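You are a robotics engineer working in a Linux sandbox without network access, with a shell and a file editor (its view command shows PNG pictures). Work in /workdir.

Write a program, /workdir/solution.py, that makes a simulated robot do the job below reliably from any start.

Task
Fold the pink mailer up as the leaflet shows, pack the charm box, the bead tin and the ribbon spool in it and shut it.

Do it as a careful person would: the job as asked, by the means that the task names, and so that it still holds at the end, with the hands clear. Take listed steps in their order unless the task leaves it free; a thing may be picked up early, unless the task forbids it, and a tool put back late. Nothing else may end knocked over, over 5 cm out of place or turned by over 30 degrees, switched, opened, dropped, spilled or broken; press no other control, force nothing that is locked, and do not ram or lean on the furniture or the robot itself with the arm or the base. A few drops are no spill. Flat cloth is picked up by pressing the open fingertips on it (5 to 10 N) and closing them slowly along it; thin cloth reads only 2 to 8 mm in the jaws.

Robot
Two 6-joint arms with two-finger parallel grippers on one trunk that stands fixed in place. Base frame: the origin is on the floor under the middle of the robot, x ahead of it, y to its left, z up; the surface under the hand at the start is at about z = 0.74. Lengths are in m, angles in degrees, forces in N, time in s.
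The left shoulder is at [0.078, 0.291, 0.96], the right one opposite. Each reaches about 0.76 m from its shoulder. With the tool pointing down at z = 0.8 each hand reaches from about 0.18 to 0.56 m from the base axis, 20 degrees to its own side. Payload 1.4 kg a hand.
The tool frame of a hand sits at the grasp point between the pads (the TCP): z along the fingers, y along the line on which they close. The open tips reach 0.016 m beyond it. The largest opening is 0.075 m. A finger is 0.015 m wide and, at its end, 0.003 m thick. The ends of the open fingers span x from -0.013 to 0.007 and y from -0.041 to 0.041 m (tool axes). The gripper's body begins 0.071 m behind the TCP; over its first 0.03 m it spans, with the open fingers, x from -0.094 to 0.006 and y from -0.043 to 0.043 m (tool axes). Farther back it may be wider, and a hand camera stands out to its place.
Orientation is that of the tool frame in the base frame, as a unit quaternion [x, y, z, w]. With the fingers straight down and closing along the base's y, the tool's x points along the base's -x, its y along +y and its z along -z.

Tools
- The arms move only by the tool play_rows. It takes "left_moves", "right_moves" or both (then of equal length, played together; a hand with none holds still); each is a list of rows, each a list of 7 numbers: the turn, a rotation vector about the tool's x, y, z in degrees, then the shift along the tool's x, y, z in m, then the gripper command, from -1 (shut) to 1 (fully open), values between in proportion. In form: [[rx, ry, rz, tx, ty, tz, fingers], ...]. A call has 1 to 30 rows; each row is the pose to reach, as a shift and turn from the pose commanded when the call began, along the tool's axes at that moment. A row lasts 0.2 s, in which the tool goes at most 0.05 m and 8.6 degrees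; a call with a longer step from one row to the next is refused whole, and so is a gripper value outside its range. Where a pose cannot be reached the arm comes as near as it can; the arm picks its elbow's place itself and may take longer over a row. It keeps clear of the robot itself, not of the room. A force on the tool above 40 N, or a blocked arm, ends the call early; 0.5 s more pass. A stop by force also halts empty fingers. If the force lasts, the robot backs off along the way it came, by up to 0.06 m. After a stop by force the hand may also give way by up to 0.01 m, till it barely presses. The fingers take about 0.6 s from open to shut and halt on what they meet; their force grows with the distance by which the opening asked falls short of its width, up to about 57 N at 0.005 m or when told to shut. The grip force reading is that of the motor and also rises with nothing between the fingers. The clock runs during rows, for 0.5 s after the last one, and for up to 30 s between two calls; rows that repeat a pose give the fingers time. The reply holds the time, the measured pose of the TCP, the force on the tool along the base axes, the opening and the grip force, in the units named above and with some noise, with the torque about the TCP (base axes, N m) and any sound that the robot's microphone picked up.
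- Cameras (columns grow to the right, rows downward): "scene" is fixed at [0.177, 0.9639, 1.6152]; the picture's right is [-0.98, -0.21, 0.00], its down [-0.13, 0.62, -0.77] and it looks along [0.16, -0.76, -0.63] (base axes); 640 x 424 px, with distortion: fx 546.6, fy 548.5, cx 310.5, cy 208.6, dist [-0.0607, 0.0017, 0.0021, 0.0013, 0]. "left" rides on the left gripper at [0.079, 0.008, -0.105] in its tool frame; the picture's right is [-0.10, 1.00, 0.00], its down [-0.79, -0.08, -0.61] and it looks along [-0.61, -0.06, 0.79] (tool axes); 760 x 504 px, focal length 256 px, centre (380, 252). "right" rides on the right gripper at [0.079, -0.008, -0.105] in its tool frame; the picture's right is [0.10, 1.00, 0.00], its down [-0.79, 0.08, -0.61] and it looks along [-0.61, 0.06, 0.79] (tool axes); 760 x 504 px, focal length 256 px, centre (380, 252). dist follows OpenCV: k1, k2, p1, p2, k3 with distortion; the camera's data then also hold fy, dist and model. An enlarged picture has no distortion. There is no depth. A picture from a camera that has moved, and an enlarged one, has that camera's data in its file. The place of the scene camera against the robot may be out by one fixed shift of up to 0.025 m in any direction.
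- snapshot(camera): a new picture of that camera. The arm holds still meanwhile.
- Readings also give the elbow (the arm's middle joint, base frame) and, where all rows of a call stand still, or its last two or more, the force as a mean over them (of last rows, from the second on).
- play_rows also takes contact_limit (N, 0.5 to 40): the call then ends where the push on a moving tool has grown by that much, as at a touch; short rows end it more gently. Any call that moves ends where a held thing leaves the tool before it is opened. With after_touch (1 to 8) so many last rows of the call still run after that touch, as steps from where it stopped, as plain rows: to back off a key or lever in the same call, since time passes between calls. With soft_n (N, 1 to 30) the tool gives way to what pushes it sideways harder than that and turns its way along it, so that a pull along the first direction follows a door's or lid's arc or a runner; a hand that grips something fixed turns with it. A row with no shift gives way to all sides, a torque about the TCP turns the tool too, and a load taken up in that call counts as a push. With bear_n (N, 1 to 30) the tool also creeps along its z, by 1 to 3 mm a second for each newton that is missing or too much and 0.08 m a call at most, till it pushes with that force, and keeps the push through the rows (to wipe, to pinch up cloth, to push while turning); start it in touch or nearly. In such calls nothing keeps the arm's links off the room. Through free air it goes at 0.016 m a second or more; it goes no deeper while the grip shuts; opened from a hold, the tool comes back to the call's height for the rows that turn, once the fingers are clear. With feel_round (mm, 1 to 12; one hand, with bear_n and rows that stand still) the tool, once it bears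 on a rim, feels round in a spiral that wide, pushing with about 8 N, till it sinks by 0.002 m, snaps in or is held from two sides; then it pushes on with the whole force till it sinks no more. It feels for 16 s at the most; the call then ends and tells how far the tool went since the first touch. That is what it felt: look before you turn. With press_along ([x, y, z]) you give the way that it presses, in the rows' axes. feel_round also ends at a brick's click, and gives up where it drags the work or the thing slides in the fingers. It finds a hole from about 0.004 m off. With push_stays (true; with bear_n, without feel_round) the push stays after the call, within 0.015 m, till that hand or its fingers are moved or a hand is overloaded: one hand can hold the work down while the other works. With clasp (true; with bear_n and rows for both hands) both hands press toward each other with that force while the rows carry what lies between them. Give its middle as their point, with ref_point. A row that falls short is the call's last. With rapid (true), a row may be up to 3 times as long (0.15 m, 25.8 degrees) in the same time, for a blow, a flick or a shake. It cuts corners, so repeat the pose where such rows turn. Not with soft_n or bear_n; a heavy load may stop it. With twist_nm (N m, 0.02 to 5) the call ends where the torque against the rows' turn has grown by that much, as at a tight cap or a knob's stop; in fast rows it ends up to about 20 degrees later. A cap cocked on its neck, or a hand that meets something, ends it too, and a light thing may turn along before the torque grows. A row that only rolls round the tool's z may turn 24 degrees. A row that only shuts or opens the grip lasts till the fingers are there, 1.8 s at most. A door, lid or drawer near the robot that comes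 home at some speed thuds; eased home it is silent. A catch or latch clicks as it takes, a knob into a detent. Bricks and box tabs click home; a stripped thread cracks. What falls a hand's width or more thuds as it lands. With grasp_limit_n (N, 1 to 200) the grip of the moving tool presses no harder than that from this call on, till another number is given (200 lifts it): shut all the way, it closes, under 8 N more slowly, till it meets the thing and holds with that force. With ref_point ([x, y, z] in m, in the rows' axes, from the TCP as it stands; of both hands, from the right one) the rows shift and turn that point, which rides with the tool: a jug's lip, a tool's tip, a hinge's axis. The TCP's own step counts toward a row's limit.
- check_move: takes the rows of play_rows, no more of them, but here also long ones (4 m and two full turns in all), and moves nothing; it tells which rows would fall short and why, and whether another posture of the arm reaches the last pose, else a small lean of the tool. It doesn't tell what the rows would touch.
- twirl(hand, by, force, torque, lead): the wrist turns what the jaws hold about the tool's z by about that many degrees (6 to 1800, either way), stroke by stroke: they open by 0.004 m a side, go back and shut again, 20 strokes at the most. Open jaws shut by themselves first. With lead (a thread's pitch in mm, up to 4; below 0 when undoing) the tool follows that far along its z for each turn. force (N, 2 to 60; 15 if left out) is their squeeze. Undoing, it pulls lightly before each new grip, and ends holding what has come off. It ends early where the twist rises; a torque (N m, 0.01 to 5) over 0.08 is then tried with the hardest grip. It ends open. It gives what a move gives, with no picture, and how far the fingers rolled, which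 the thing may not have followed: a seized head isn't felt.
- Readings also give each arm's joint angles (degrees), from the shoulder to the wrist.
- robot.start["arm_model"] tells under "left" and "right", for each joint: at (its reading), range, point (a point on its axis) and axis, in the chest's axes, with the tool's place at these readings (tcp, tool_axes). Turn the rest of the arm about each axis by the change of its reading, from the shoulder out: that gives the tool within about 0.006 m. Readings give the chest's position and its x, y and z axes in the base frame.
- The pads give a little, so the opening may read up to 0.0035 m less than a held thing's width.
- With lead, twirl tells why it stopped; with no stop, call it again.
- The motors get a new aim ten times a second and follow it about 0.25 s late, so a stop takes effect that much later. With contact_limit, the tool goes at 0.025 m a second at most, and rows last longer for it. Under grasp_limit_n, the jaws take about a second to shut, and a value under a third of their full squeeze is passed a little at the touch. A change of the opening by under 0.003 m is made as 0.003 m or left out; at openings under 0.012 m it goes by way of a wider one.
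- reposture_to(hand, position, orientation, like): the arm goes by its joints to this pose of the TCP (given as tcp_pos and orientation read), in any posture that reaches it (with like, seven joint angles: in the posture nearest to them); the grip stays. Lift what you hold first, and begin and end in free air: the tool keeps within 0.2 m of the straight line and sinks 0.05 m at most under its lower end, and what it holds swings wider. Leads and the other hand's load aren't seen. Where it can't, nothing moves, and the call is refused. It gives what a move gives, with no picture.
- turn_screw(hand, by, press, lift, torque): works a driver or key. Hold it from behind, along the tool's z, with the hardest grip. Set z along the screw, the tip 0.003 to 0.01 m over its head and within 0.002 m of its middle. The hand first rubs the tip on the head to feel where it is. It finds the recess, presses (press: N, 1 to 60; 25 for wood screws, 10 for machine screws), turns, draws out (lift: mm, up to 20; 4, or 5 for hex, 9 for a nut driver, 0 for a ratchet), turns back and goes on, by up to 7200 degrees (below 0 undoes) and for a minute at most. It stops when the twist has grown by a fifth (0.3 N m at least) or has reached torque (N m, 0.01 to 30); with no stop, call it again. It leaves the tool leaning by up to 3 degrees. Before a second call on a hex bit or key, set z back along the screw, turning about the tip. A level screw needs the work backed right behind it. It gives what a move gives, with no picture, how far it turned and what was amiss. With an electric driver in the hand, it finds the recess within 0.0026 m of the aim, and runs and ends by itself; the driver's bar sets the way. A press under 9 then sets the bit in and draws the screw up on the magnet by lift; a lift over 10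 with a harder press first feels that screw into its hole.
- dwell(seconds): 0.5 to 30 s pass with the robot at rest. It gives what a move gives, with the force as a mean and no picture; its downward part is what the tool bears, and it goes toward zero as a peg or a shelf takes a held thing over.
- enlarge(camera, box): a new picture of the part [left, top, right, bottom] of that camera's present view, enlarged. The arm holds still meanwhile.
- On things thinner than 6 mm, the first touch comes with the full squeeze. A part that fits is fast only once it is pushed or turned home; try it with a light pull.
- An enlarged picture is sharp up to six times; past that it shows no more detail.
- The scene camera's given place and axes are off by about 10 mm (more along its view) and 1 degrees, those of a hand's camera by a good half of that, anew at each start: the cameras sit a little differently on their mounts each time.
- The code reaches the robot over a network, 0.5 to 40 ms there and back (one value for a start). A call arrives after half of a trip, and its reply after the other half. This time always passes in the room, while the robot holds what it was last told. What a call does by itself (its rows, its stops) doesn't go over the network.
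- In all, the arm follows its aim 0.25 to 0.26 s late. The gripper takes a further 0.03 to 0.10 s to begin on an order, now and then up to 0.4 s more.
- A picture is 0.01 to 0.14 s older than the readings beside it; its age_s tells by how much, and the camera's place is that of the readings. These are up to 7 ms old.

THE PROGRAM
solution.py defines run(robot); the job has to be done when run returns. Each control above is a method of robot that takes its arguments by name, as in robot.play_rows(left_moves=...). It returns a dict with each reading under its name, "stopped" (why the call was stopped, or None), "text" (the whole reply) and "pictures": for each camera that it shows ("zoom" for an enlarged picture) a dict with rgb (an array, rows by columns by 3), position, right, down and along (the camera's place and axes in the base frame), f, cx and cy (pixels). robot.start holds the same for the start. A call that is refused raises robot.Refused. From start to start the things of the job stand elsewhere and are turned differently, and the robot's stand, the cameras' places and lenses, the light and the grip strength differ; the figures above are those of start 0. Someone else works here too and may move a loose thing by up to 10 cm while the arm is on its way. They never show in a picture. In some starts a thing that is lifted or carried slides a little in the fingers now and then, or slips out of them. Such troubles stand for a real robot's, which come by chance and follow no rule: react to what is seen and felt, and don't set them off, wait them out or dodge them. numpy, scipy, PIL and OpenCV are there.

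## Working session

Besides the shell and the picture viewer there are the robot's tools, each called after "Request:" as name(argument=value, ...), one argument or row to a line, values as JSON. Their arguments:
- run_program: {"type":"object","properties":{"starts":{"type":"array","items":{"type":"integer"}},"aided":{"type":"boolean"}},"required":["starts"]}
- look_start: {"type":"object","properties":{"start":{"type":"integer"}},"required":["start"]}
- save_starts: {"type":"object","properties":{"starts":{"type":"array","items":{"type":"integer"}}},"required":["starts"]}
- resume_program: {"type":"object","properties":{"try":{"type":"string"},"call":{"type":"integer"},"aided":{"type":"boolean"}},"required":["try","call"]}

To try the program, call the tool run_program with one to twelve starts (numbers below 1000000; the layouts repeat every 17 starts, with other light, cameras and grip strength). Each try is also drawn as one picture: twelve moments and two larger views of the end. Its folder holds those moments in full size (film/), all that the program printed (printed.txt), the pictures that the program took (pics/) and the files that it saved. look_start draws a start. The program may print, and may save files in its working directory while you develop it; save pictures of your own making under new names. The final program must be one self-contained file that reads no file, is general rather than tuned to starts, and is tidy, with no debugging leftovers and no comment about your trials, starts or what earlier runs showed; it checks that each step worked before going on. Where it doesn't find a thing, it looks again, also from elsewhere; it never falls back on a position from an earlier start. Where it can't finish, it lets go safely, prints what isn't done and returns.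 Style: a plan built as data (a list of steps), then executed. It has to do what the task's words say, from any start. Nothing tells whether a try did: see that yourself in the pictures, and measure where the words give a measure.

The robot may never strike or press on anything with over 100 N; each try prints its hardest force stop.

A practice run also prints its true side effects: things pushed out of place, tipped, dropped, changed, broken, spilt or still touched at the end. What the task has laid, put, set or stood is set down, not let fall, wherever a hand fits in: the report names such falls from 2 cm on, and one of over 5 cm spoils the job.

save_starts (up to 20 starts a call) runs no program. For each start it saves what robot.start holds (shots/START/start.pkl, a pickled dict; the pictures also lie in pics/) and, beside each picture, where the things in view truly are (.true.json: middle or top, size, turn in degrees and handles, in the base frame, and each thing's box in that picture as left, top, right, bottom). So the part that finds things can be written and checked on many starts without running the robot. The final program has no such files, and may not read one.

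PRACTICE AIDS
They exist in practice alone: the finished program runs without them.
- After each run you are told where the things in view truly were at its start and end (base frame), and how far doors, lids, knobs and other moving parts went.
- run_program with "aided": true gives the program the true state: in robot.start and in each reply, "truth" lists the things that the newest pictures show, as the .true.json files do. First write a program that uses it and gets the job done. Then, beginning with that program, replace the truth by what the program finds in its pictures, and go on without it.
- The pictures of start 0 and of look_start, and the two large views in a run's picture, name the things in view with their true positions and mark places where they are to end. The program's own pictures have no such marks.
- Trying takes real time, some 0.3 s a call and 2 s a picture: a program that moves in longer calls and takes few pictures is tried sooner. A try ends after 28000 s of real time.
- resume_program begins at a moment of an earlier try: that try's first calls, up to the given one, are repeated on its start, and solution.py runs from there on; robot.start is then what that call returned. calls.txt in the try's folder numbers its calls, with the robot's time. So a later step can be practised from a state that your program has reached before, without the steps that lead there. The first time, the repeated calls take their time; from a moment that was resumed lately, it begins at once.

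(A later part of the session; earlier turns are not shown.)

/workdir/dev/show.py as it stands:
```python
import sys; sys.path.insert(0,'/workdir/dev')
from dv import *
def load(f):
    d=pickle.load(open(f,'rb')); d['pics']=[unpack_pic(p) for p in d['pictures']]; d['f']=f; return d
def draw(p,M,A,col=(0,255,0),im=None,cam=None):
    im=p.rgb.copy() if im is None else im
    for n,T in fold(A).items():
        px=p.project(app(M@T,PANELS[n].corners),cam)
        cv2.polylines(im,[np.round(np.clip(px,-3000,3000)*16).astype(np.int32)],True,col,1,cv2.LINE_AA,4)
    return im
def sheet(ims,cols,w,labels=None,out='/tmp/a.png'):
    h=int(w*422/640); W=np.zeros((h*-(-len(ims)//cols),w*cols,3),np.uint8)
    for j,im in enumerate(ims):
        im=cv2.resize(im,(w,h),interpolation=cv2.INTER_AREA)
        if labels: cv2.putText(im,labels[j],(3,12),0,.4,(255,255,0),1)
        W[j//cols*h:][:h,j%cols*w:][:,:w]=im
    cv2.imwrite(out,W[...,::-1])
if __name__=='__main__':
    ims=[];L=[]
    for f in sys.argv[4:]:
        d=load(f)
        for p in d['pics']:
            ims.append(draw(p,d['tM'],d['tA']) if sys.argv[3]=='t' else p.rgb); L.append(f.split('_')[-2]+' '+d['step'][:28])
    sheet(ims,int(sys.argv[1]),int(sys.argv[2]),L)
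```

```bash
cd /workdir; cat src/h_fold.py; cat src/z_plan.py
```

```text
# ---------------------------------------------------------------- folding the blank into a box

# Where on the left half of the flat blank, or mirrored on the right one, a fingertip may press to slide it.
SPOTS = [(0, 0.205), (0.03, 0.17), (0.04, 0.12), (0.1, 0.11), (0.19, 0.11), (0.25, 0.05), (-0.09, 0.11), (-0.03, 0.06)]
# The tool's z and x with a front ear at 55, 105 and 170 degrees.
FRONT_EAR_HANDS = {
    "left": [(0.2, -0.7, -0.67, 0, 0.7, -0.7), (0.1, -0.74, -0.67, 0.1, 0.66, -0.7),
             (-0.14, -0.72, -0.68, 0.25, 0.66, -0.7)],
    "right": [(0.1, 0.56, -0.82, 0, 0.8, 0.6), (0, 0.56, -0.83, -0.2, 0.8, 0.58),
              (-0.15, 0.56, -0.82, -0.2, 0.8, 0.58)]}
# Rolling a side wall over: angles of its top and inner wall, the finger's place on the latter, tilt, push in and down.
ROLLING = [(12, 8, 0.017, 35, 5, 2), (24, 10, 0.0165, 35, 5.5, 3.5), (38, 12, 0.0155, 35, 5.3, 5.5),
           (62, 15, 0.014, 32, 4.5, 8.5), (85, 20, 0.0135, 28, 3, 11), (72, 10, 0.018, 25, 2, 2)]
# Then down round the double wall: height of the tips, opening, tilt, push in and down.
SINKING = [(0.066, 0.046, 8, 2, 2), (0.044, 0.046, 0, 2, 5), (0.03, 0.038, 0, 1, 5),
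           (0.023, 0.038, 0, 0, 2), (0.023, 0.034, 0, 0, 0), (0.023, 0.028, 0, 0, 0)]
# From there to where the inner finger lies over the top: height of the outer fingertip and tilt, and the opening.
HOOKING, HOOK = [(0.022, 0), (0.036, 15), (0.046, 30), (0.05, 45)], 0.026
DOUBLE_WALL = 0.009
OVER_SLOTS = 0.0095   # the opening at which the jaws hold the inner wall's tabs over their slots


class Folding(Bench):

    def slide(self):
        """Press a fingertip of each hand on the flat blank and slide it. They go farther than it, as they slip."""
        goal = self.station("pry")
        share = 1 / max(1, steps_apart(self.M, goal, 0.09, 30))
        goal = self.clear(between(self.M, goal, share), OUTLINE)
        way = [between(self.M, goal, t) for t in np.linspace(0, 1.45, 9)]

        def on(side, spot):
            poses = []
            for M in way:
                point = app(M, (spot[0], SIGN[side] * spot[1], CARD))
                out = (point - self.arms[side].points[0]) * (1, 1, 0)
                R = frame(unit(out) * np.interp(np.linalg.norm(out), (0.42, 0.66), (0, 0.9)) - Z, -out)
                poses.append(pose(R, point - R @ TIP))
            return poses

        def fit(side, poses):
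            """Whether the hand reaches all the way, and a finger that leans stays on the blank even if it slips."""
            slipped = app(inv(self.M), app(poses[4], TIP))[:2].tolist()
            safe = cv2.pointPolygonTest(np.float32(OUTLINE), slipped, False) > 0 or all(T[2, 2] < -0.95 for T in poses)
            return safe and all(T[0, 3] > max(0.25, self.edge + 0.01) and self.arms[side].room(T) > 6
                                for T in poses[::4])

        choices = [[poses for poses in (on(side, spot) for spot in SPOTS) if fit(side, poses)] for side in SIDES]
        self.demand(all(choices), "the blank is out of reach")
        paths = dict(zip(SIDES, max(product(*choices), key=lambda pair: pair[0][4][1, 3] - pair[1][4][1, 3])))
        self.move({side: self.arms[side].swing([shifted(path[0], 0.08 * Z)]) for side, path in paths.items()},
                  opening=0)
        self.glance("right")
        self.busy = dict.fromkeys(SIDES, True)
        self.move({side: shifted(path[0], 0.01 * Z) for side, path in paths.items()})
        self.move({side: path[0] for side, path in paths.items()}, dict.fromkeys(SIDES, -5 * Z), step=0.007, linger=1)
        self.move(paths, {side: 2 * unit(path[-1][:3, 3] - path[0][:3, 3]) - 5 * Z for side, path in paths.items()},
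                  step=0.015, linger=2)
        self.move({side: [path[-1], shifted(path[-1], 0.08 * Z)] for side, path in paths.items()})
        self.M, self.busy = goal, dict.fromkeys(SIDES, False)

    def can_pry(self):
        """Whether the blank lies within both hands' reach, with table for a finger in front of it."""
        return self.is_at("pry", 0.02, 7) and app(self.M, (-0.13, 0.055, 0))[0] > self.edge + 0.012

    def pin_back_wall(self, z, x):
        T = self.hand((0.105, -0.015, CARD), z, x)
        self.approach("right", shifted(T, 0.07 * Z), 0)
        self.go("right", shifted(T, 0.008 * Z))
        self.go("right", T, -3 * Z, step=0.01)
        self.press("right", T, 22)

    def unpin(self):
        T = self.arms["right"].aim
        self.leave("right", [T, shifted(T, 0.08 * Z)])

    def pry(self):
        """With the back wall pinned, push on the blank's front edge and lift it by friction."""
        opening, force = 0.05, min(9 + self.attempt, 12)

        def at(angle, radius, tilt=6, rise=0.0):
            point = (0.059 - radius * cos(angle), 0.055, radius * sin(angle) + rise)
            return self.hand(point, (sin(tilt), -0.35, -cos(tilt)), Y, (0, -opening / 2, TIP[2]))

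        def lift(top):
            angles = np.linspace(10, top, 6)
            self.work("left", [at(a, 0.178, 6 + 0.3 * a) for a in angles],
                      [rot(Y, a) @ (force, 0, min(a / 8, 2)) for a in angles], step=0.025)

        self.pin_back_wall((-0.08, 0.28, -0.96), (-0.3, -0.95, 0))
        self.approach("left", at(0, 0.195, 15, 0.1), opening)
        self.work("left", at(0, 0.187, rise=0.006), linger=1)
        self.work("left", [at(0, 0.186)] * 2, [0 * Z, -2 * Z], step=0.01)
        self.work("left", at(0, 0.18), (3, 0, -2), step=0.01)
        self.work("left", at(0, 0.18), (force, 0, -4))
        self.demand(any(self.manages("lift the blank", lift, top) for top in (58, 53, 48)),
                    "the hands are in each other's way")
        self.work("left", [at(29, 0.179, 12), at(29, 0.2, 12)], [rot(Y, 29) @ (0.4 * force, 0, 0), 0 * Z], step=0.015)
        self.leave("left", at(29, 0.2, 12, 0.05))
        self.unpin()

    def tip_up(self):
        """Get a finger under the lifted front and push the floor up past upright, so that it stays tipped."""
        def finger(point, share=0.0):
            return self.hand(point, blend(share, (0, 1), [(0.6, -0.35, -0.72), (0.86, -0.4, -0.31)]), (-0.28, 1, 0))

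        angles = np.linspace(16, 102, 10)
        walls = [self.panel("front wall", {"tipped": a}) for a in angles]
        path = [finger(app(P, (0.043, -0.06, np.interp(a, (16, 46), (-0.024, -0.005)))), (a - 16) / 30)
                for a, P in zip(angles, walls)]
        self.pin_back_wall((-0.25, 0.28, -0.93), (-0.1, -1, 0))
        self.approach("left", finger((-0.135, 0.12, 0.1)), 0)
        self.work("left", [finger((-0.14, 0.125, 0.025)), finger((-0.105, 0.11, 0.016)), finger((-0.098, 0.06, 0.016))],
                  step=0.015)
        self.work("left", path, [np.interp(a, (16, 46), (0.5, 1.5)) * P[:3, 2] for a, P in zip(angles, walls)],
                  step=0.02)
        self.call("dwell", seconds=2)
        self.work("left", path[:2:-1])
        self.leave("left", [self.off(path[3], (-0.03, 0.04, 0)), self.off(path[3], (-0.05, 0.12, 0.12))])
        self.unpin()

    def fold_front(self):
        """Take the front wall, set the floor down where the hand can turn well, and bend the wall far over."""
        G, tipped, now = grip(0.033, -0.055, -28, -1), self.angle("tipped"), self.angle("front wall")
        self.pinch("right", "front wall", G)
        way = self.route("fold")
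        shares = np.linspace(0, 1, len(way) + 1)[1:]
        walls = [self.place("front wall", {"tipped": tipped * (1 - t), "front wall": now + (68 - now) * t}, M)
                 for t, M in zip(shares, way)]
        self.go("right", walls @ G, np.outer(shares, -3 * Z), step=0.02)
        self.M, self.angles["tipped"] = way[-1], 0

        def at(*angles):
            return [self.place("front wall", {"front wall": a}) @ G for a in angles]

        self.go("right", at(80, 100, 120, 140, 148), np.outer((4, 4, 7, 7, 9), -Z))
        self.call("dwell", seconds=10)
        self.go("right", at(125, 105, 86), -2 * Z)
        self.let_go("right")

    def hold_front(self, side, G, angle):
        self.pinch(side, "front wall", G)
        self.angles["front wall"] = angle
        self.press(side, self.place("front wall") @ G, 10)

    def fold_back(self):
        """Take the lid and bend the back wall far over by it."""
        G = grip(0.08, -0.065, 33, 1)

        def at(*pairs):
            return [self.place("lid", {"back wall": wall, "lid": lid}) @ G for wall, lid in pairs]

        self.hold_front("left", grip(0.032, -0.06, -15, -1), 72)
        self.see()
        self.pinch("right", "lid", G, 0.07)
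        angles = [a for a in (55, 70, 85, 100, 115, 130, 146) if a > self.angle("back wall")]
        pushes = [blend(a, (55, 85, 115, 146), [(-3, 0, -1), (-3, 0, -3), (-3, 0, -8), (-1, 0, -14)]) for a in angles]
        self.work("right", at(*((a, min(self.angle("lid"), 100 - a)) for a in angles)), pushes, step=0.02)
        self.call("dwell", seconds=10)
        self.work("right", at((120, -30), (100, -22), (86, -18)))
        self.let_go("right", 0.08)
        self.let_go("left")

    def turn_round(self):
        """Slide the mailer by its front wall to where each hand can work on one side."""
        G = grip(0.032, 0, 0, -1)
        self.pinch("right", "front wall", G)
        self.carry("right ears")
        self.let_go("right", 0.08)

    def hold_front_from(self, side, angle):
        self.hold_front(side, grip(0.032, -SIGN[side] * 0.055, SIGN[side] * 27, SIGN[side]), angle)

    def ear_is_in(self, name):
        return 80 < self.angle(name) < 118

    def fold_ears(self, side):
        self.hold_front_from(OTHER[side], 83)
        self.carry(side + " ears")
        for end in ("back", "front"):
            if not self.ear_is_in(f"{side} {end} ear"):
                self.see()
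                self.fold_ear(side, end)
        self.let_go(OTHER[side])

    def fold_ear(self, side, end):
        """Sweep an ear round with a fingertip until it almost lies on its wall; it springs back to about square."""
        name, s = f"{side} {end} ear", SIGN[side]

        def at(angle):
            if end == "front":
                axes = blend(angle, (55, 105, 170), FRONT_EAR_HANDS[side])
                height = np.interp(angle, (30, 90), (0.022, 0.032))
            else:
                turn = np.interp(angle, (20, 70, 160), (0, 10, 50))
                axes, height = (sin(turn), -s * cos(turn), -0.9, -cos(turn), -s * sin(turn), 0), 0.02
            P = self.panel(name, {name: angle})
            point = app(P, (np.interp(angle, (30, 90), (0.044, 0.041)), 0, -0.007))
            return self.hand(point + P[:3, 1] * (height - point[2]) / P[2, 1], axes[:3], axes[3:])

        angles = (-10, 20, 40, 60, 80, 100, 120, 140, 155, 165 if end == "front" else 170)
        self.approach(side, self.off(at(-33), (0.05 if end == "front" else -0.06, s * 0.07, 0.06)), 0)
        self.work(side, [self.off(at(-33), (0, s * 0.04, 0.005)), at(-33)])
        pushes = [(1.3 if a < 150 else 2) * self.panel(name, {name: a})[:3, 2] for a in angles]
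        self.work(side, [at(a) for a in angles], pushes, step=0.015)
        self.call("dwell", seconds=5)
        self.leave(side, [at(a) for a in (150, 120, 95, 75)] + [self.off(at(75), (0, s * 0.04, 0.07))])
        self.angles[name] = 98

    def straighten(self):
        """Stand the front wall upright, and push the back wall up from behind a wing of the lid."""
        def at(angle):
            point = app(self.panel("left lid wing", {"back wall": angle}), (0.036, 0.015, -0.01))
            return self.hand(point, (0.2, -0.88, -0.42), -X)

        self.hold_front_from("right", 92)
        self.see()
        angles = np.linspace(self.angle("back wall"), 100, 4)
        behind = at(angles[0] - 8)
        self.approach("left", self.off(behind, (-0.08, 0.08, 0.02)), 0)
        self.work("left", [self.off(behind, 0.045 * Y), behind])
        self.work("left", [at(a) for a in angles], [0.7 * self.panel("lid", {"back wall": a})[:3, 2] for a in angles],
                  step=0.015)
        self.call("dwell", seconds=1)
        self.leave("left", [at(80), self.off(at(80), 0.05 * Y), self.off(at(80), (-0.03, 0.08, 0.04))])
        self.carry("right side")
        self.let_go("right")

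    def side_hand(self, side, tilt, lean=22):
        """The tool's z for work on a side wall, tilted in across it and leant along it."""
        return np.array([sin(lean), -SIGN[side] * sin(tilt) * cos(lean), -cos(tilt) * cos(lean)])

    def astride(self, side, height, opening, tilt=0):
        """The pose with the jaws across a side wall and the outer finger on its outer face."""
        return self.hand((0, SIGN[side] * (0.0948 - opening / 2), height), self.side_hand(side, tilt), -X)

    def hold_side(self, T, force):
        self.approach("right", back(T, 0.07), 0.035)
        self.go("right", T, step=0.02, linger=1)
        self.demand(0.007 < self.fingers("right", 0.006, grasp_limit_n=200) < 0.012,
                    "the right hand has missed the side wall")
        self.press("right", T, force)

    def bring_box(self, station):
        self.hold_side(self.hand((-0.03, -0.0903, 0.04), self.side_hand("right", 0, 10), -X), 2)
        self.carry(station)
        self.let_go("right")

    def fold_side(self, side):
        """Raise a side wall, roll it over the ears and click its tabs into the floor. The other hand holds the box."""
        if side == "right":
            G = grip(-0.012, 0, 20, -1)
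            self.pinch("left", "left lid wing", G, 0.085)
            self.press("left", self.arms["left"].aim, 8)
            self.angles.update({"back wall": 89, "lid": -19})
            self.press("left", self.place("left lid wing") @ G, 8)
        else:
            self.hold_side(self.astride("right", 0.03, DOUBLE_WALL), 6)
        self.see()
        clicks = self.clicks
        if side in self.rolled:
            self.carry(side + " side")
            self.catch_side(side)
        else:
            self.raise_side(side, *((0.028, 4) if side == "right" else (0.003, 9)))
            if side == "left":
                self.carry("left side")
            self.roll_side(side)
        self.latch_side(side, clicks + 2)
        self.let_go(OTHER[side], 0.1)

    def raise_side(self, side, lift, roll):
        """The other hand lifts this side of the box off the table, so that a finger gets under the wall."""
        out, (other, force) = SIGN[side] * Y, self.holder
        held = self.arms[other].aim

        def finger(beyond, height, tilt):
            ahead = np.interp(height, (0.03, 0.1), (0.025, 0.005))
            return self.hand(ahead * X + out * (0.0933 + beyond) + height * Z, self.side_hand(side, tilt, 25), -X)

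        self.approach(side, [finger(0.16, 0.1, 45), finger(0.155, 0.03, 50)], 0)
        rolled = self.M @ about(-0.093 * out, X, roll * SIGN[side]) @ inv(self.M) @ held
        self.go(other, [held, shifted(rolled, lift * Z)], step=0.015)
        self.go(side, [finger(0.145, 0.02, 55), finger(0.116, 0.014, 55)], step=0.02)
        self.go(other, held, step=0.015)
        self.press(other, held, force)
        angles = np.array([15, 30, 45, 60, 75, 88])
        radii, tilts = np.interp(angles, (10, 60), (0.116, 0.1)), np.interp(angles, (40, 90), (50, 35))
        self.work(side, [finger(r * cos(a - 5), r * sin(a - 5), tilt) for a, r, tilt in zip(angles, radii, tilts)],
                  [1.2 * (Z * cos(a) - out * sin(a)) for a in angles], step=0.02)

    def roll_side(self, side):
        """One finger pushes the inner wall over the top; then the two go down astride the double wall."""
        out, opening = SIGN[side] * Y, 0.034

        def at(top, inner, place, tilt, outer=90):
            P = self.panel(side + " inner wall",
                           {side + " outer wall": outer, side + " wall top": top, side + " inner wall": inner})
            point = app(P, (place + 0.001 * (self.attempt - 1), 0, -CARD / 2))
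            return self.hand(point, self.side_hand(side, tilt), -X, (0.007, -SIGN[side] * opening / 2, TIP[2]))

        self.work(side, at(3, 3, 0.019, 35, 78), -1.5 * out, opening, linger=1, step=0.015)
        for *where, inward, down in ROLLING:
            self.work(side, at(*where), -inward * out - down * Z, step=0.015)
            self.demand(self.lag(side, -out) < 0.007, "the finger has slipped off the side wall")
        self.rolled.add(side)
        for height, opening, tilt, inward, down in SINKING:
            self.work(side, self.astride(side, height, opening, tilt), -inward * out - down * Z, opening, step=0.015)

    def latch_side(self, side, clicks):
        """Stroke the inner wall down until its tabs are heard to click in, if need be pressing on its top."""
        asked = OVER_SLOTS - 0.0002
        for number in range(3):
            if number:
                self.work(side, self.hooked(side, *HOOKING[0]), opening=HOOK, linger=1)
                self.work(side, [self.hooked(side, *stage) for stage in HOOKING[1:]], step=0.02)
                self.press_top(side)
            for opening in (0.023, 0.018):
                self.work(side, self.astride(side, 0.025, opening), opening=opening, linger=2)
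            for _ in range(4):
                if self.clicks < clicks:
                    reached = self.stroke(side, asked, 4.5 + 2 * number)
                    asked += np.clip(0.7 * (OVER_SLOTS - 0.0001 * number - reached), -0.0005, 0.0005)
            if self.clicks >= clicks:
                self.latched.add(side)
                self.angles.update(side_wall(side), **dict.fromkeys(END_WALLS, 90))
                break
        self.fingers(side, 0.04)
        self.leave(side, self.off(self.arms[side].aim, (0.012, 0, 0.085)))

    def stroke(self, side, opening, force):
        """Close the jaws nearly on the double wall and draw them down.
        Returns the opening that they reach, which may be a little off the one that is asked."""
        self.work(side, self.astride(side, 0.026, 0.0145), opening=0.0145, linger=1)
        self.work(side, self.astride(side, 0.026, opening), opening=opening, linger=4)
        closed = self.width(side)
        self.work(side, self.astride(side, 0.017, opening), -force * Z, step=0.01, linger=2)
        reached = (closed + self.width(side)) / 2
        self.work(side, self.astride(side, 0.019, opening), opening=0.0145, linger=1)
        return reached

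    def hooked(self, side, height, tilt, opening=HOOK, outer=90):
        """The pose with the outer fingertip on the outer wall at this height, and the inner finger over the top."""
        P = self.panel(side + " outer wall", {side + " outer wall": outer})
        fingertip = (0, SIGN[side] * opening / 2, TIP[2])
        return self.hand(app(P, (height, 0, -0.002)), self.side_hand(side, tilt), -X, fingertip)

    def press_top(self, side):
        for force in (4, 8, 12):
            self.work(side, self.hooked(side, 0.036, 45), -force * Z, step=0.01, linger=2)
            self.demand(self.lag(side, Z) < 0.008, "the side wall is not under the finger")
        self.work(side, [self.hooked(side, *stage) for stage in HOOKING[::-1]], step=0.02)

    def catch_side(self, side):
        """Push a rolled wall that has sprung open upright again, and hook the inner finger over it."""
        inward, now = -1.5 * SIGN[side] * Y, self.angle(side + " outer wall")
        path = [self.hooked(side, 0.05, 45 + (90 - outer) / 5, 0.07, outer) for outer in np.linspace(now - 12, 90, 5)]
        self.approach(side, self.off(path[0], (0, SIGN[side] * 0.04, 0.03)), 0.07)
        self.work(side, path, inward, step=0.015)
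        for opening in (0.058, 0.046, 0.036, HOOK):
            self.work(side, self.hooked(side, 0.05, 45, opening), inward)
            self.fingers(side, opening)
        self.press_top(side)
# ---------------------------------------------------------------- the job

class Job(Folding, Packing, Shutting):

    def survey(self):
        """Find the blank, and calibrate both arms on it."""
        self.M, aside = None, 0.05 * (self.attempt - 1)
        goals = {side: shifted(PARKED[side], -SIGN[side] * aside * Y) for side in SIDES}
        self.move({side: self.arms[side].swing([T]) for side, T in goals.items()}, linger=1)
        scene = Picture(self.call("snapshot", camera="scene")["pictures"]["scene"])
        mailer, score = find_blank([*map(self.look, SIDES), scene])
        self.demand(score > 0.5, "the blank is not to be seen")
        for side in ("right", "left"):
            self.travel(OTHER[side], PARKED[OTHER[side]])
            mailer = calibrate(self, side, mailer)
        self.M, self.angles = centre_between(self.arms.values(), mailer), {}
        self.edge = app(self.M, np.c_[OUTLINE, 0 * OUTLINE[:, 0]])[:, 0].min()

    def find_tray(self):
        """Look to the left of the blank, then at what seems to be the tray, until it is seen where it was expected."""
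        tray = on_table(0.42, 0.14 + 0.08 * (self.attempt // 2) * (-1) ** self.attempt, 0)
        for _ in range(3):
            offsets = product((0.14, 0.1, 0.2, 0.05), (0.1,), (0.38, 0.33))
            self.travel("left", self.viewpoint("left", tray[:3, 3], offsets), linger=1)
            expected, (tray, score) = tray, find_tray([self.look("left")])
            self.demand(score > 0.4, "the tray is not to be seen")
            if score > 0.5 and apart(expected, tray)[0] < 0.03:
                self.tray = tray
                return


# A step: what it is, how it is done, the creases' angles that it should leave, how it is known to be done,
# the steps that have to hold before each try at it, and how often it is tried.
Step = namedtuple("Step", "what action outcome done needs tries", defaults=((), 4))

SLIDE = Step("slide the blank between the hands", Job.slide, {}, Job.can_pry, tries=12)
SQUARE = Step("turn the mailer square to the robot", Job.turn_round, {}, lambda job: job.is_at("right ears", 0.06, 22))
EARS = {side: Step(f"fold the {side} ears in", partial(Job.fold_ears, side=side), ears(side, 98),
                   lambda job, side=side: side in job.rolled or all(map(job.ear_is_in, ears(side, 0))), [SQUARE])
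        for side in SIDES}
UPRIGHT = Step("stand both walls upright", Job.straighten, {"front wall": 88, "back wall": 81},
               lambda job: "right" in job.rolled or (
                   job.angle("back wall") > 68 and job.angle("front wall") > 79 and job.is_at("right side", 0.02, 4)))
TO_TRAY = Step("bring the box to the tray", partial(Job.bring_box, station="pack"), {}, lambda job: job.is_at("pack"))
TO_HANDS = Step("bring the box between the hands", partial(Job.bring_box, station="wings"), {},
                lambda job: job.is_at("wings") or job.is_at("shut", 0.07, 20))
PACKED = [Step(f"pack the {name}", partial(Job.pack, name=name), {}, partial(Job.is_packed, name=name), [TO_TRAY], 7)
          for name in ITEMS]
WINGS_IN = Step("fold the lid's wings in", Job.fold_wings, {"lid": 27, **dict.fromkeys(WINGS, 86)}, Job.wings_are_in,
                [*PACKED, TO_HANDS])
TUCK = Step("tuck the flap in", Job.tuck, {"lid": 90, "tuck flap": 89}, Job.flap_is_in, [WINGS_IN])

PLAN = [
    Step("find the mailer", Job.survey, {}, lambda job: job.M is not None and job.sure),
    Step("find the tray", Job.find_tray, {}, lambda job: job.tray is not None),
    Step("pry the front of the blank up", Job.pry, {"back wall": 16, "tipped": 16},
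         lambda job: job.angle("back wall") > 8, [SLIDE], 5),
    Step("start the back crease", Job.tip_up, {"back wall": 48, "tipped": 48}, lambda job: job.angle("back wall") > 32),
    Step("fold the front wall up", Job.fold_front, {"tipped": 0, "back wall": 44, "front wall": 85},
         lambda job: job.angle("front wall") > 70),
    Step("fold the back wall up", Job.fold_back, {"back wall": 80, "lid": -21},
         lambda job: job.angle("back wall") > 68),
    EARS["right"],
    EARS["left"],
    *(Step(f"roll the {side} side wall over and lock it", partial(Job.fold_side, side=side),
           {**side_wall(side), **dict.fromkeys(END_WALLS, 90)}, lambda job, side=side: side in job.latched, needs)
      for side, needs in (("right", [EARS["right"], UPRIGHT]), ("left", [EARS["left"]]))),
    *PACKED,
    WINGS_IN,
    TUCK,
    Step("press the lid home", Job.press_lid, {"lid": 91, "tuck flap": 89},
         lambda job: job.pressed_home and job.angle("lid") > 86, [TUCK]),
]


def due(job, step):
    """The step itself, or the first of those that it needs which does not hold."""
    return next((due(job, need) for need in step.needs if not need.done(job)), step)


def work_through(job, plan):
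    for number, step in enumerate(plan):
        while not step.done(job):
            now = due(job, step)
            if job.tries[now.what] == now.tries:
                print(f"Could not {now.what}. Not done: {'; '.join(step.what for step in plan[number:])}.")
                return
            job.perform(now)
    print("The mailer is folded, packed and shut.")


def run(robot):
    work_through(Job(robot), PLAN)
```

```bash
cd /workdir; cat src/b_arm.py; cat src/c_box.py; cat dev/tt.py; cat rs.sh sm.sh tl.sh; cat dev/full_stub.py; ls dev
```

```text
# ---------------------------------------------------------------- arms

JOINTS = [0, 1, 3, 4, 5, 6]
WRIST = (-0.044, 0, -0.167)                                 # places in the tool's axes
TIP = (0, 0, 0.016)
BULGES = [(0.084, 0, -0.118), (-0.078, 0, -0.085), WRIST]
PLATE = (0.175, 0.86)                                       # x and z of the top front edge of the robot's plate
JOINT_LAG = np.array([0.2, 0.75, 0.55, 0.45, 0.45, 0.38])   # degrees by which friction holds each joint back
STIFFNESS = np.array([80, 80, 80, 10, 10, 10])              # N m per radian
MOST_GIVE = (0.114, 18.5)                                   # with more than this (m, degrees) an arm counts as blocked
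BACKLASH = np.array([0.16, 0.03, 0.0, 0.0, 0.0, 0.05])      # degrees by which each link trails its motor
# Expected spread of what is calibrated: camera mount, arm base, joint zeros, sag per N m.
SPREAD = np.array([0.8, 0.8, 0.8, 8, 8, 14, 0.3, 0.3, 0.3, 10, 5, 3, 1, 1, 1.5, 2, 1.5, 1, 0.1, 0.15, 0.4, 0.4])
AHEAD = 9   # which of them is the shift of the arm's base along x


class Arm:
    """Kinematics of one arm, with the difference between where it reads and where it truly is."""

    def __init__(self, start, side):
        model = start["arm_model"][side]
        chest = pose(None, (0, 0, start["chest position"][2]))
        self.side = side
        self.rest = np.array(model["at"])[JOINTS]
        self.limits = np.array(model["range"])[JOINTS]
        self.points = app(chest, np.array(model["point"])[JOINTS])
        self.axes = np.array([unit(a) for a in np.array(model["axis"])[JOINTS]])
        self.tool = pose(frame(model["tool_axes"][2], model["tool_axes"][0]), app(chest, model["tcp"]))
        self.command = self.reading(start)
        picture = Picture(start["pictures"][side])
        self.given_mount, self.focal, self.centre = inv(self.command) @ picture.pose, picture.focal, picture.centre
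        self.q = self.wanted = self.solve(self.command, self.rest)[0]
        self.lead = np.zeros(6)
        self.push = np.zeros(3)
        self.trailing = np.zeros(6)
        self.opening = start[side + "_gripper_width"]
        self.calibrate(np.zeros(len(SPREAD)))

    def calibrate(self, values):
        self.values = values
        self.mount = self.given_mount @ nudge(values[:6])
        self.base = pose(None, self.points[0]) @ nudge(values[6:12]) @ pose(None, -self.points[0])
        self.zeros = values[12:18]
        self.sag = np.r_[0, values[18:22], 0]

    def reading(self, reply):
        return pose(Rotation.from_quat(reply[self.side + "_orientation"]).as_matrix(), reply[self.side + "_tcp_pos"])

    def chain(self, q):
        """The tool's pose, and a point and the direction of each joint's axis."""
        T, points, axes = np.eye(4), [], []
        for point, axis, turn in zip(self.points, self.axes, q - self.rest):
            points.append(app(T, point))
            axes.append(T[:3, :3] @ axis)
            T = T @ about(point, axis, turn)
        return T @ self.tool, np.array(points), np.array(axes)

    def solve(self, T, q):
        """Joint angles near q that read as the pose T, and by how much they miss it."""
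        q = np.array(q, float)
        for _ in range(30):
            now, points, axes = self.chain(q)
            miss = np.r_[T[:3, 3] - now[:3, 3], 0.2 * rotvec(T[:3, :3] @ now[:3, :3].T)]
            if np.linalg.norm(miss) < 2e-5:
                break
            J = np.vstack([np.cross(axes, now[:3, 3] - points).T, 0.2 * axes.T])
            step = np.linalg.solve(J.T @ J + 1e-5 * np.eye(6), J.T @ miss)
            q += np.degrees(step * min(1, 0.4 / np.abs(step).max()))
            q[2] = np.clip(q[2], 1, 178)
        return q, np.linalg.norm(miss)

    def weight(self, q):
        """The torque that the links' weight puts on each joint."""
        T, points, axes = self.chain(q)
        middles = np.vstack([(points[1:4] + points[2:5]) / 2, app(T, [(-0.044, 0, -0.15), (-0.035, 0, -0.085)])])
        pull = np.outer([1.4, 1.0, 0.45, 0.4, 0.7], -9.8 * Z)
        torques = np.einsum("jlk,jk->jl", np.cross(middles[None] - points[:, None], pull[None]), axes)
        return (torques * np.triu(np.ones((6, 5)), -1)).sum(1)

    def true_pose(self, q, trailing=0.0, weight=None):
        weight = self.weight(q) if weight is None else weight
        return self.base @ self.chain(q + self.zeros + self.sag * weight - BACKLASH * trailing)[0]

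    def joints_for(self, T, near):
        """The readings at which the tool truly has the pose T, and the degrees left to the nearest joint stop."""
        q, miss = self.solve(inv(self.base) @ T, near + self.zeros)
        q = q - self.zeros - self.sag * self.weight(q)
        room = np.minimum(q - self.limits[:, 0], self.limits[:, 1] - q)
        room[2] -= 15
        return q, (room.min() if miss < 1e-3 else -90.0)

    def give(self, q, force):
        """The degrees by which the joints give way when the fingertips push with this force."""
        T, points, axes = self.chain(q)
        return np.degrees(np.cross(axes, app(T, TIP) - points) @ force / STIFFNESS)

    def felt(self):
        """The force with which the fingertips push, as the joints' give tells it."""
        T, points, axes = self.chain(self.q)
        levers = np.cross(axes, app(T, TIP) - points) / (STIFFNESS * JOINT_LAG)[:, None]
        return self.push + np.linalg.lstsq(levers, np.radians(self.wanted - self.q) / JOINT_LAG, rcond=None)[0]

    def posture(self, T):
        swivel = bearing(app(T, WRIST) - self.points[0]) * self.axes[0, 2]
        return self.joints_for(T, np.array([swivel, 30, 100, 50, 90, 0]))

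    def room(self, T):
        """The degrees left to the nearest joint stop, or the millimetres between the hand and the robot's own plate."""
        q, degrees = self.posture(T)
        gaps = np.maximum(app(self.chain(q)[0], BULGES)[:, ::2] - PLATE, 0)
        return min(degrees, 1000 * np.linalg.norm(gaps, axis=1).min() - 20)

    def swing(self, goals):
        """Poses on the way to each goal in turn along which the joints turn evenly."""
        path, q = [], self.wanted
        for goal in goals:
            before, q = q, self.posture(goal)[0]
            count = int(np.abs(q - before).max() / 12) + 1
            path += [self.true_pose(before + (q - before) * k / count) for k in range(1, count)] + [goal]
        return path

    @property
    def pose(self):
        return self.true_pose(self.q, self.trailing)

    @property
    def aim(self):
        return self.true_pose(self.wanted)


class Rig:
    """The robot, moved in true poses of the tools."""

    def __init__(self, robot):
        self.robot = robot
        self.reply = robot.start
        self.clicks = 0
        self.arms = {side: Arm(robot.start, side) for side in SIDES}

    def call(self, name, **arguments):
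        reply = getattr(self.robot, name)(**arguments)
        if "clock" in reply:
            self.reply = reply
            self.clicks += sum(line.count("click") for line in reply["text"].splitlines() if line.startswith("heard"))
            for arm in self.arms.values():
                arm.q = arm.solve(arm.reading(reply), np.array(reply[arm.side + "_joint angles"])[JOINTS])[0]
        return reply

    def width(self, side):
        return self.reply[side + "_gripper_width"]

    @staticmethod
    def row_counts(arm, path, pushes, step):
        """How many rows it takes to get on to each pose of the path."""
        distances, angles = np.transpose([apart(A, B) for A, B in zip([arm.aim, *path], path)])
        changes = np.linalg.norm(np.diff([arm.push, *pushes], axis=0), axis=1)
        counts = np.maximum((distances + 0.002 * changes) / step, (angles + changes) / min(6.0, 400 * step))
        return np.maximum(np.ceil(counts), 1)

    @staticmethod
    def plan_rows(arm, path, pushes, counts):
        """For each row on the way through the poses of path: joints wanted, their lead, the push and the command."""
        rows, last, q, lead, pushed, command = [], arm.aim, arm.wanted, arm.lead, arm.push, arm.command
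        for goal, push, count in zip(path, pushes, counts):
            for t in np.arange(1, count + 1) / count:
                new, room = arm.joints_for(between(last, goal, t), q)
                if room < -6:
                    raise Trouble(f"the {arm.side} hand cannot reach {np.round(goal[:3, 3], 3)}")
                force = pushed + t * (push - pushed)
                lead = np.clip(lead + 2 * (new - q), -JOINT_LAG, JOINT_LAG)
                q = new
                force = force / max(1, steps_apart(arm.chain(q)[0], arm.chain(q + arm.give(q, force))[0], *MOST_GIVE))
                before, command = command, arm.chain(q + lead + arm.give(q, force))[0]
                parts = int(steps_apart(before, command, 0.045, 8)) + 1
                rows += [(q, lead, force, between(before, command, (k + 1) / parts)) for k in range(parts)]
            last, pushed = goal, push
        return rows

    def move(self, paths, pushes=None, step=0.03, opening=None, linger=0, carrying=False, **options):
        """Take the hands along their paths (side: poses), pushing as told (side: forces).
        Paths of one length keep in step. A hand without a path keeps on as it is."""
        paths = {side: np.reshape(path, (-1, 4, 4)) for side, path in paths.items()}
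        pushes = {side: np.broadcast_to((pushes or {}).get(side, 0.0), (len(path), 3)) for side, path in paths.items()}
        counts = {side: self.row_counts(self.arms[side], path, pushes[side], step) for side, path in paths.items()}
        plans = {side: [(arm.wanted, arm.lead, arm.push, arm.command)] for side, arm in self.arms.items()}
        for side, path in paths.items():
            in_step = np.max([other for other in counts.values() if len(other) == len(path)], axis=0)
            plans[side] = self.plan_rows(self.arms[side], path, pushes[side], in_step)
            if opening is not None:
                self.arms[side].opening = opening
        count = max(map(len, plans.values())) + linger
        for plan in plans.values():
            plan += plan[-1:] * (count - len(plan))
        for first in range(0, count, 30):
            parts = {side: plan[first:first + 30] for side, plan in plans.items()}
            for _ in range(3):
                stopped = self.play(parts, options)
                if not stopped:
                    break
                if carrying or "left the tool" not in stopped:
                    raise Trouble(stopped)
                parts = self.rest_of(parts)

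    def play(self, parts, options):
        moves = {side + "_moves": self.as_rows(self.arms[side], part) for side, part in parts.items()}
        check = self.call("check_move", **moves)["text"]
        if "fall short" in check:
            raise Trouble(check)
        stopped = self.call("play_rows", **moves, **options)["stopped"]
        for side, part in parts.items():
            self.note_command(self.arms[side], part, stopped)
        return stopped

    def rest_of(self, parts):
        """The rows that are left after a stop, led up to from the present commands."""
        misses = [[np.dot(apart(self.arms[side].chain(row[0])[0], self.arms[side].command), (1, 0.002)) for row in part]
                  for side, part in parts.items()]
        first, rest = np.sum(misses, axis=0).argmin(), {}
        for side, part in parts.items():
            *state, command = part[first]
            lead_in = [(*state, between(self.arms[side].command, command, t)) for t in (0.25, 0.5, 0.75)]
            rest[side] = (lead_in + part[first:])[-30:]
        return rest

    @staticmethod
    def as_rows(arm, part):
        fingers = float(np.clip(arm.opening / 0.0375 - 1, -1, 1))
        steps = [inv(arm.command) @ row[-1] for row in part]
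        return [[*np.degrees(rotvec(T[:3, :3])).tolist(), *T[:3, 3].tolist(), fingers] for T in steps]

    def note_command(self, arm, part, stopped):
        """After a stop the robot takes the measured pose for its command."""
        if stopped:
            arm.wanted, arm.lead, arm.push, arm.command = arm.q, np.zeros(6), np.zeros(3), arm.reading(self.reply)
        else:
            arm.wanted, arm.lead, arm.push, arm.command = part[-1]
        arm.trailing = arm.lead / JOINT_LAG

    def go(self, side, path, push=0.0, **options):
        self.move({side: path}, {side: push}, **options)

    def home_in(self, side, T, **options):
        """Go to a pose, and aim past it by as much as friction leaves the fingertips short of it."""
        self.go(side, T, linger=1, **options)
        short = (app(T, TIP) - app(self.arms[side].pose, TIP)) * (1, 1, 0)
        if np.linalg.norm(short) > 0.0015:
            self.go(side, shifted(T, np.clip(short, -0.005, 0.005)), linger=1, **options)

    def travel(self, side, goals, **options):
        self.go(side, self.arms[side].swing(np.reshape(goals, (-1, 4, 4))), **options)

    def fingers(self, side, opening, **options):
        arm = self.arms[side]
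        self.go(side, arm.aim, arm.push, opening=opening, linger=2, **options)
        return self.width(side)

    def look(self, side, box=None):
        """A picture from a hand's camera, with the calibrated pose of that camera."""
        if box is None:
            picture = Picture(self.call("snapshot", camera=side)["pictures"][side])
        else:
            picture = Picture(self.call("enlarge", camera=side, box=box)["pictures"]["zoom"])
        arm = self.arms[side]
        picture.pose = arm.pose @ arm.mount
        return picture


# ---------------------------------------------------------------- the mailer
# Its axes: origin on the table under the middle of its floor, x from the front wall to the lid, y to the left.

CARD = 0.003


def mirrored(half):
    return half + [(x, -y) for x, y in half[::-1]]


def make_panels():
    """For each panel: its parent, its crease, and its corners in the flat blank (mm), counter-clockwise."""
    table = [("floor", None, (0, 0), (1, 0), mirrored([(59, 93.3), (-59, 93.3)])),
             ("front wall", "floor", (-59, 0), (-1, 0), mirrored([(-59, 90), (-120.8, 90)])),
             ("back wall", "floor", (59, 0), (1, 0), mirrored([(121.5, 90), (59, 90)])),
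             ("lid", "back wall", (122.2, 0), (1, 0), mirrored([(234, 82.3), (122.2, 82.3)])),
             ("tuck flap", "lid", (234, 0), (1, 0), mirrored([(291, 56.8), (286, 69), (272.2, 76.7), (234, 76.7)]))]
    ear = [(61.4, 90), (118.7, 90), (116.8, 118.5), (103, 143.4), (65.4, 143.4)]
    inner_wall = [(-55.6, 163.3), (55.6, 163.3), (52.8, 222.3), (-52.8, 222.3)]
    wing = [(122.5, 82.3), (227.6, 82.3), (209.4, 134.7), (171.4, 134.7), (153.2, 123.5), (137.6, 110.4), (127.2, 96.8)]
    for side, s in SIGN.items():
        for name, parent, crease, corners in (
                ("front ear", "front wall", (-90, 90), [(-x, y) for x, y in ear[::-1]]),
                ("back ear", "back wall", (90, 90), ear),
                ("outer wall", "floor", (0, 93.3), [(-59.8, 93.3), (59.8, 93.3), (59.8, 156.3), (-59.8, 156.3)]),
                ("wall top", side + " outer wall", (0, 156.3), [(-56, 156.3), (56, 156.3), (56, 163.3), (-56, 163.3)]),
                ("inner wall", side + " wall top", (0, 163.3), inner_wall),
                ("lid wing", "lid", (175, 82.3), wing)):
            corners = [(x, s * y) for x, y in corners[::s]]
            table.append((f"{side} {name}", parent, (crease[0], s * crease[1]), (0, s), corners))
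    return {name: Panel(parent, crease, out, corners) for name, parent, crease, out, corners in table}


class Panel:
    """Its own axes: origin in the middle of its crease, x away from the crease, z out of its inner face."""

    def __init__(self, parent, crease, out, corners):
        self.parent = parent
        self.flat = pose(frame(Z, (*out, 0)), (*np.divide(crease, 1000), CARD / 2))
        self.corners = app(inv(self.flat), np.c_[np.divide(corners, 1000), np.full(len(corners), CARD / 2)])


PANELS = make_panels()
WINGS = [side + " lid wing" for side in SIDES]
END_WALLS = ["front wall", "back wall"]


def ears(side, angle):
    return {f"{side} {end} ear": angle for end in ("front", "back")}


def side_wall(side):
    """The angles of a side wall that is locked over its ears."""
    return {**ears(side, 90), side + " outer wall": 90, side + " wall top": 81, side + " inner wall": 99}


def fold(angles):
    """The pose of each panel in the mailer's axes, with the creases at these angles (0 where none is given).
    The angle "tipped" is that by which the whole has tipped over the crease of its back wall."""
    poses, moved = {}, {None: about(PANELS["back wall"].flat[:3, 3], Y, angles.get("tipped", 0.0))}
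    for name, panel in PANELS.items():
        poses[name] = moved[panel.parent] @ panel.flat @ pose(rot(Y, -angles.get(name, 0.0)))
        moved[name] = poses[name] @ inv(panel.flat)
    return poses


import sys; sys.path.insert(0,'/workdir/dev')
from show import *
ims=[];L=[];E=[];rng=np.random.default_rng(1); MOVE=float(os.environ.get('MOVE',0)); TOL=float(os.environ.get('TOL',4))
for f in sys.argv[1:]:
    d=load(f)
    if d['tM'] is None: continue
    t=time.time(); M0=d['M']@pose(rot(Z,rng.uniform(-1,1)*MOVE*300),(*(rng.uniform(-1,1,2)*MOVE),0))
    M,A,q=track(d['pics'],M0,d['angles'],d['outcome'],d['locked']); E.append([*(inv(d['tM'])@M)[:2,3]*1000,*(A[n]-d['tA'].get(n,0) for n in ('front wall','back wall','lid')),q]); D=inv(d['tM'])@M
    err={n:A.get(n,0)-v for n,v in d['tA'].items() if n in A}
    bad=max(map(abs,err.values()))>TOL or np.linalg.norm(D[:2,3])>.003 or abs(heading(D))>1.2 or q<.85
    if bad or os.environ.get('ALL'): print(f.split('/')[-2][-7:],f.split('_')[-2],d['step'][:22],len(d['pics']),f'q{q:.2f} {D[0,3]*1000:.1f},{D[1,3]*1000:.1f},{heading(D):.1f}',fa(err,tol=min(TOL,4)),f'{time.time()-t:.1f}s')
    if bad:
        for p in d['pics']: ims.append(draw(p,M,A)); L.append(f.split('_')[-2])
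print('mean',np.round(np.mean(E,0),2),'sd',np.round(np.std(E,0),2))
if ims: sheet(ims[:12],3,640,L)
#!/bin/bash
# rs.sh run 'step words' [stop_at] : writes a stub that resumes at the first try of that step
python3 - "$@" <<'P'
import sys,glob,re
r,w=sys.argv[1:3]; stop=sys.argv[3] if len(sys.argv)>3 else None
n=[int(re.search(r'call (\d+)',l).group(1)) for l in open(glob.glob(f'/workdir/runs/{r}*/log.txt')[0]) if l.startswith('== ') and w in l][0]
print(r,n)
open('/workdir/solution.py','w').write(f"import sys; sys.path.insert(0,'/workdir/dev')\nfrom dv import *\nrun=dev(resume=({r!r},{n}),stop_at={stop!r},first=patch)\n")
P
#!/bin/bash
# summary of a log
grep -E "^==|Trouble|seen|CRASH|!|q[01]\.|misfit|find_|Could" /workdir/runs/$1/log.txt | cut -c1-${W:-200}
#!/bin/bash
# tl.sh run 'from words' n
awk -v w="$2" 'index($0,w){p=1} p' runs/$1*/log.txt | sed 's/ t0 / /; s/  */ /g' | cut -c1-${4:-150} | head -${3:-60}
import sys; sys.path.insert(0,'/workdir/dev')
from dv import *
run=dev()
__pycache__
body.pkl
body2.pkl
bot.py
dry.py
dv.py
ed.py
ex.py
fin.py
fit_body.py
fit_body2.py
fit_body3.py
fit_body4.py
full_stub.py
gl.py
kin.py
layouts.py
pic.py
pin.py
plan.py
reach.py
rep.py
show.py
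ti.py
tr.py
tt.py
vis0.py
wrap.py
```

```bash
cd /workdir; export OMP_NUM_THREADS=1; ./sm.sh 102_start123 | tail -32; ls runs/102_start123/ | head -50; ALL=1 python3 dev/tt.py runs/102_start123/data_02*_box.pkl
```

```text
== find the mailer #1 call 0 t=0
   find_blank (0.435,-0.290,-27.0) 0.86
   calibrate (0.434,-0.285,-28.9) misfit 0.89 n113
   calibrate (0.434,-0.285,-28.9) misfit 0.96 n113
  seen (0.426,-0.284,-28.8)  q0.96 0s ERR -0.6,0.1,0.1 
== find the tray #1 call 105 t=88
107 find_tray:24     l[-305 351 268] e[0 1 2] f[-0 -0.1 0.6] w60.0 |1,0,0 t0 
   find_tray (0.540,0.050,3.0) 0.77
110 find_tray:24     l[-152 331 224] e[1 -1 1] f[-0.4 -0.4 1.3] w60.0 |1,-0,0 t0 
   find_tray (0.540,0.050,3.0) 0.81
  seen (0.426,-0.285,-28.9)  q0.96 0s ERR -0.5,0.0,0.0 
== slide the blank between the hands #1 call 115 t=98
  seen (0.388,-0.249,-25.7)  q0.97 0s ERR 0.7,-0.8,-0.2 
== pry the front of the blank up #1 call 130 t=115
  seen (0.393,-0.246,-28.1) BW=13 q0.97 1s ERR 0.7,-0.8,-0.1 
== start the back crease #1 call 161 t=147
  seen (0.397,-0.256,-27.8) BW=48 TIP=48 q0.90 1s ERR 1.7,-0.8,-0.3 
== fold the front wall up #1 call 187 t=183
  seen (0.372,-0.169,-65.1) FW=124 BW=44 q0.88 1s ERR 1.2,-2.2,0.2 FW=38 RFE=9 LFE=13
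== fold the back wall up #1 call 211 t=219
Trouble as it went to fold the back wall up: the left hand cannot reach [0.312 -0.045 0.866]
  seen (0.372,-0.169,-65.3) FW=125 BW=44 LFE=4 q0.86 1s ERR 1.2,-2.1,-0.0 FW=39 RFE=8 LFE=14
== fold the back wall up #2 call 215 t=221
Trouble as it went to fold the back wall up: the left hand cannot reach [0.31 -0.044 0.865]
  seen (0.372,-0.168,-65.3) FW=125 BW=44 LFE=5 q0.87 1s ERR 1.1,-1.8,-0.1 FW=39 RFE=7 LFE=14
== fold the back wall up #3 call 219 t=223
Trouble as it went to fold the back wall up: the left hand cannot reach [0.31 -0.044 0.865]
  seen (0.372,-0.169,-65.4) FW=125 BW=45 LFE=4 q0.88 1s ERR 1.3,-2.2,-0.1 FW=39 RFE=7 LFE=14
== fold the back wall up #4 call 223 t=225
Trouble as it went to fold the back wall up: the left hand cannot reach [0.31 -0.044 0.864]
  seen (0.373,-0.168,-65.2) FW=125 BW=44 q0.86 1s ERR 1.1,-1.7,0.0 FW=39 RFE=7 LFE=13
Could not fold the back wall up. Not done: fold the back wall up; fold the right ears in; fold the left ears in; roll the right side wall over and lock it; roll the left side wall over and lock it; pa
calls.txt
data_0105_box.pkl
data_0115_box.pkl
data_0130_box.pkl
data_0161_box.pkl
data_0187_box.pkl
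data_0211_box.pkl
data_0215_box.pkl
data_0219_box.pkl
data_0223_box.pkl
data_0227_box.pkl
film
film.png
log.txt
pics
printed.txt
solution.py
state_0000.pkl
state_0105.pkl
state_0115.pkl
state_0130.pkl
state_0161.pkl
state_0187.pkl
state_0211.pkl
state_0215.pkl
state_0219.pkl
state_0223.pkl
tart123 0211 fold the front wall up 2 q0.88 1.2,-2.2,0.2 FW=38 RFE=9 LFE=13 1.2s
tart123 0215 fold the back wall up 2 q0.86 1.2,-2.1,-0.0 FW=39 RFE=8 LFE=14 1.1s
tart123 0219 fold the back wall up 2 q0.87 1.1,-1.8,-0.1 FW=39 RFE=7 LFE=14 1.1s
tart123 0223 fold the back wall up 2 q0.88 1.3,-2.2,-0.1 FW=39 RFE=7 LFE=14 1.2s
tart123 0227 fold the back wall up 2 q0.86 1.1,-1.7,0.0 FW=39 RFE=7 LFE=13 1.1s
mean [1.16 -2.02 38.87 1 -0.81 0.87] sd [0.07 0.23 0.48 0.17 0.36 0.01]
```

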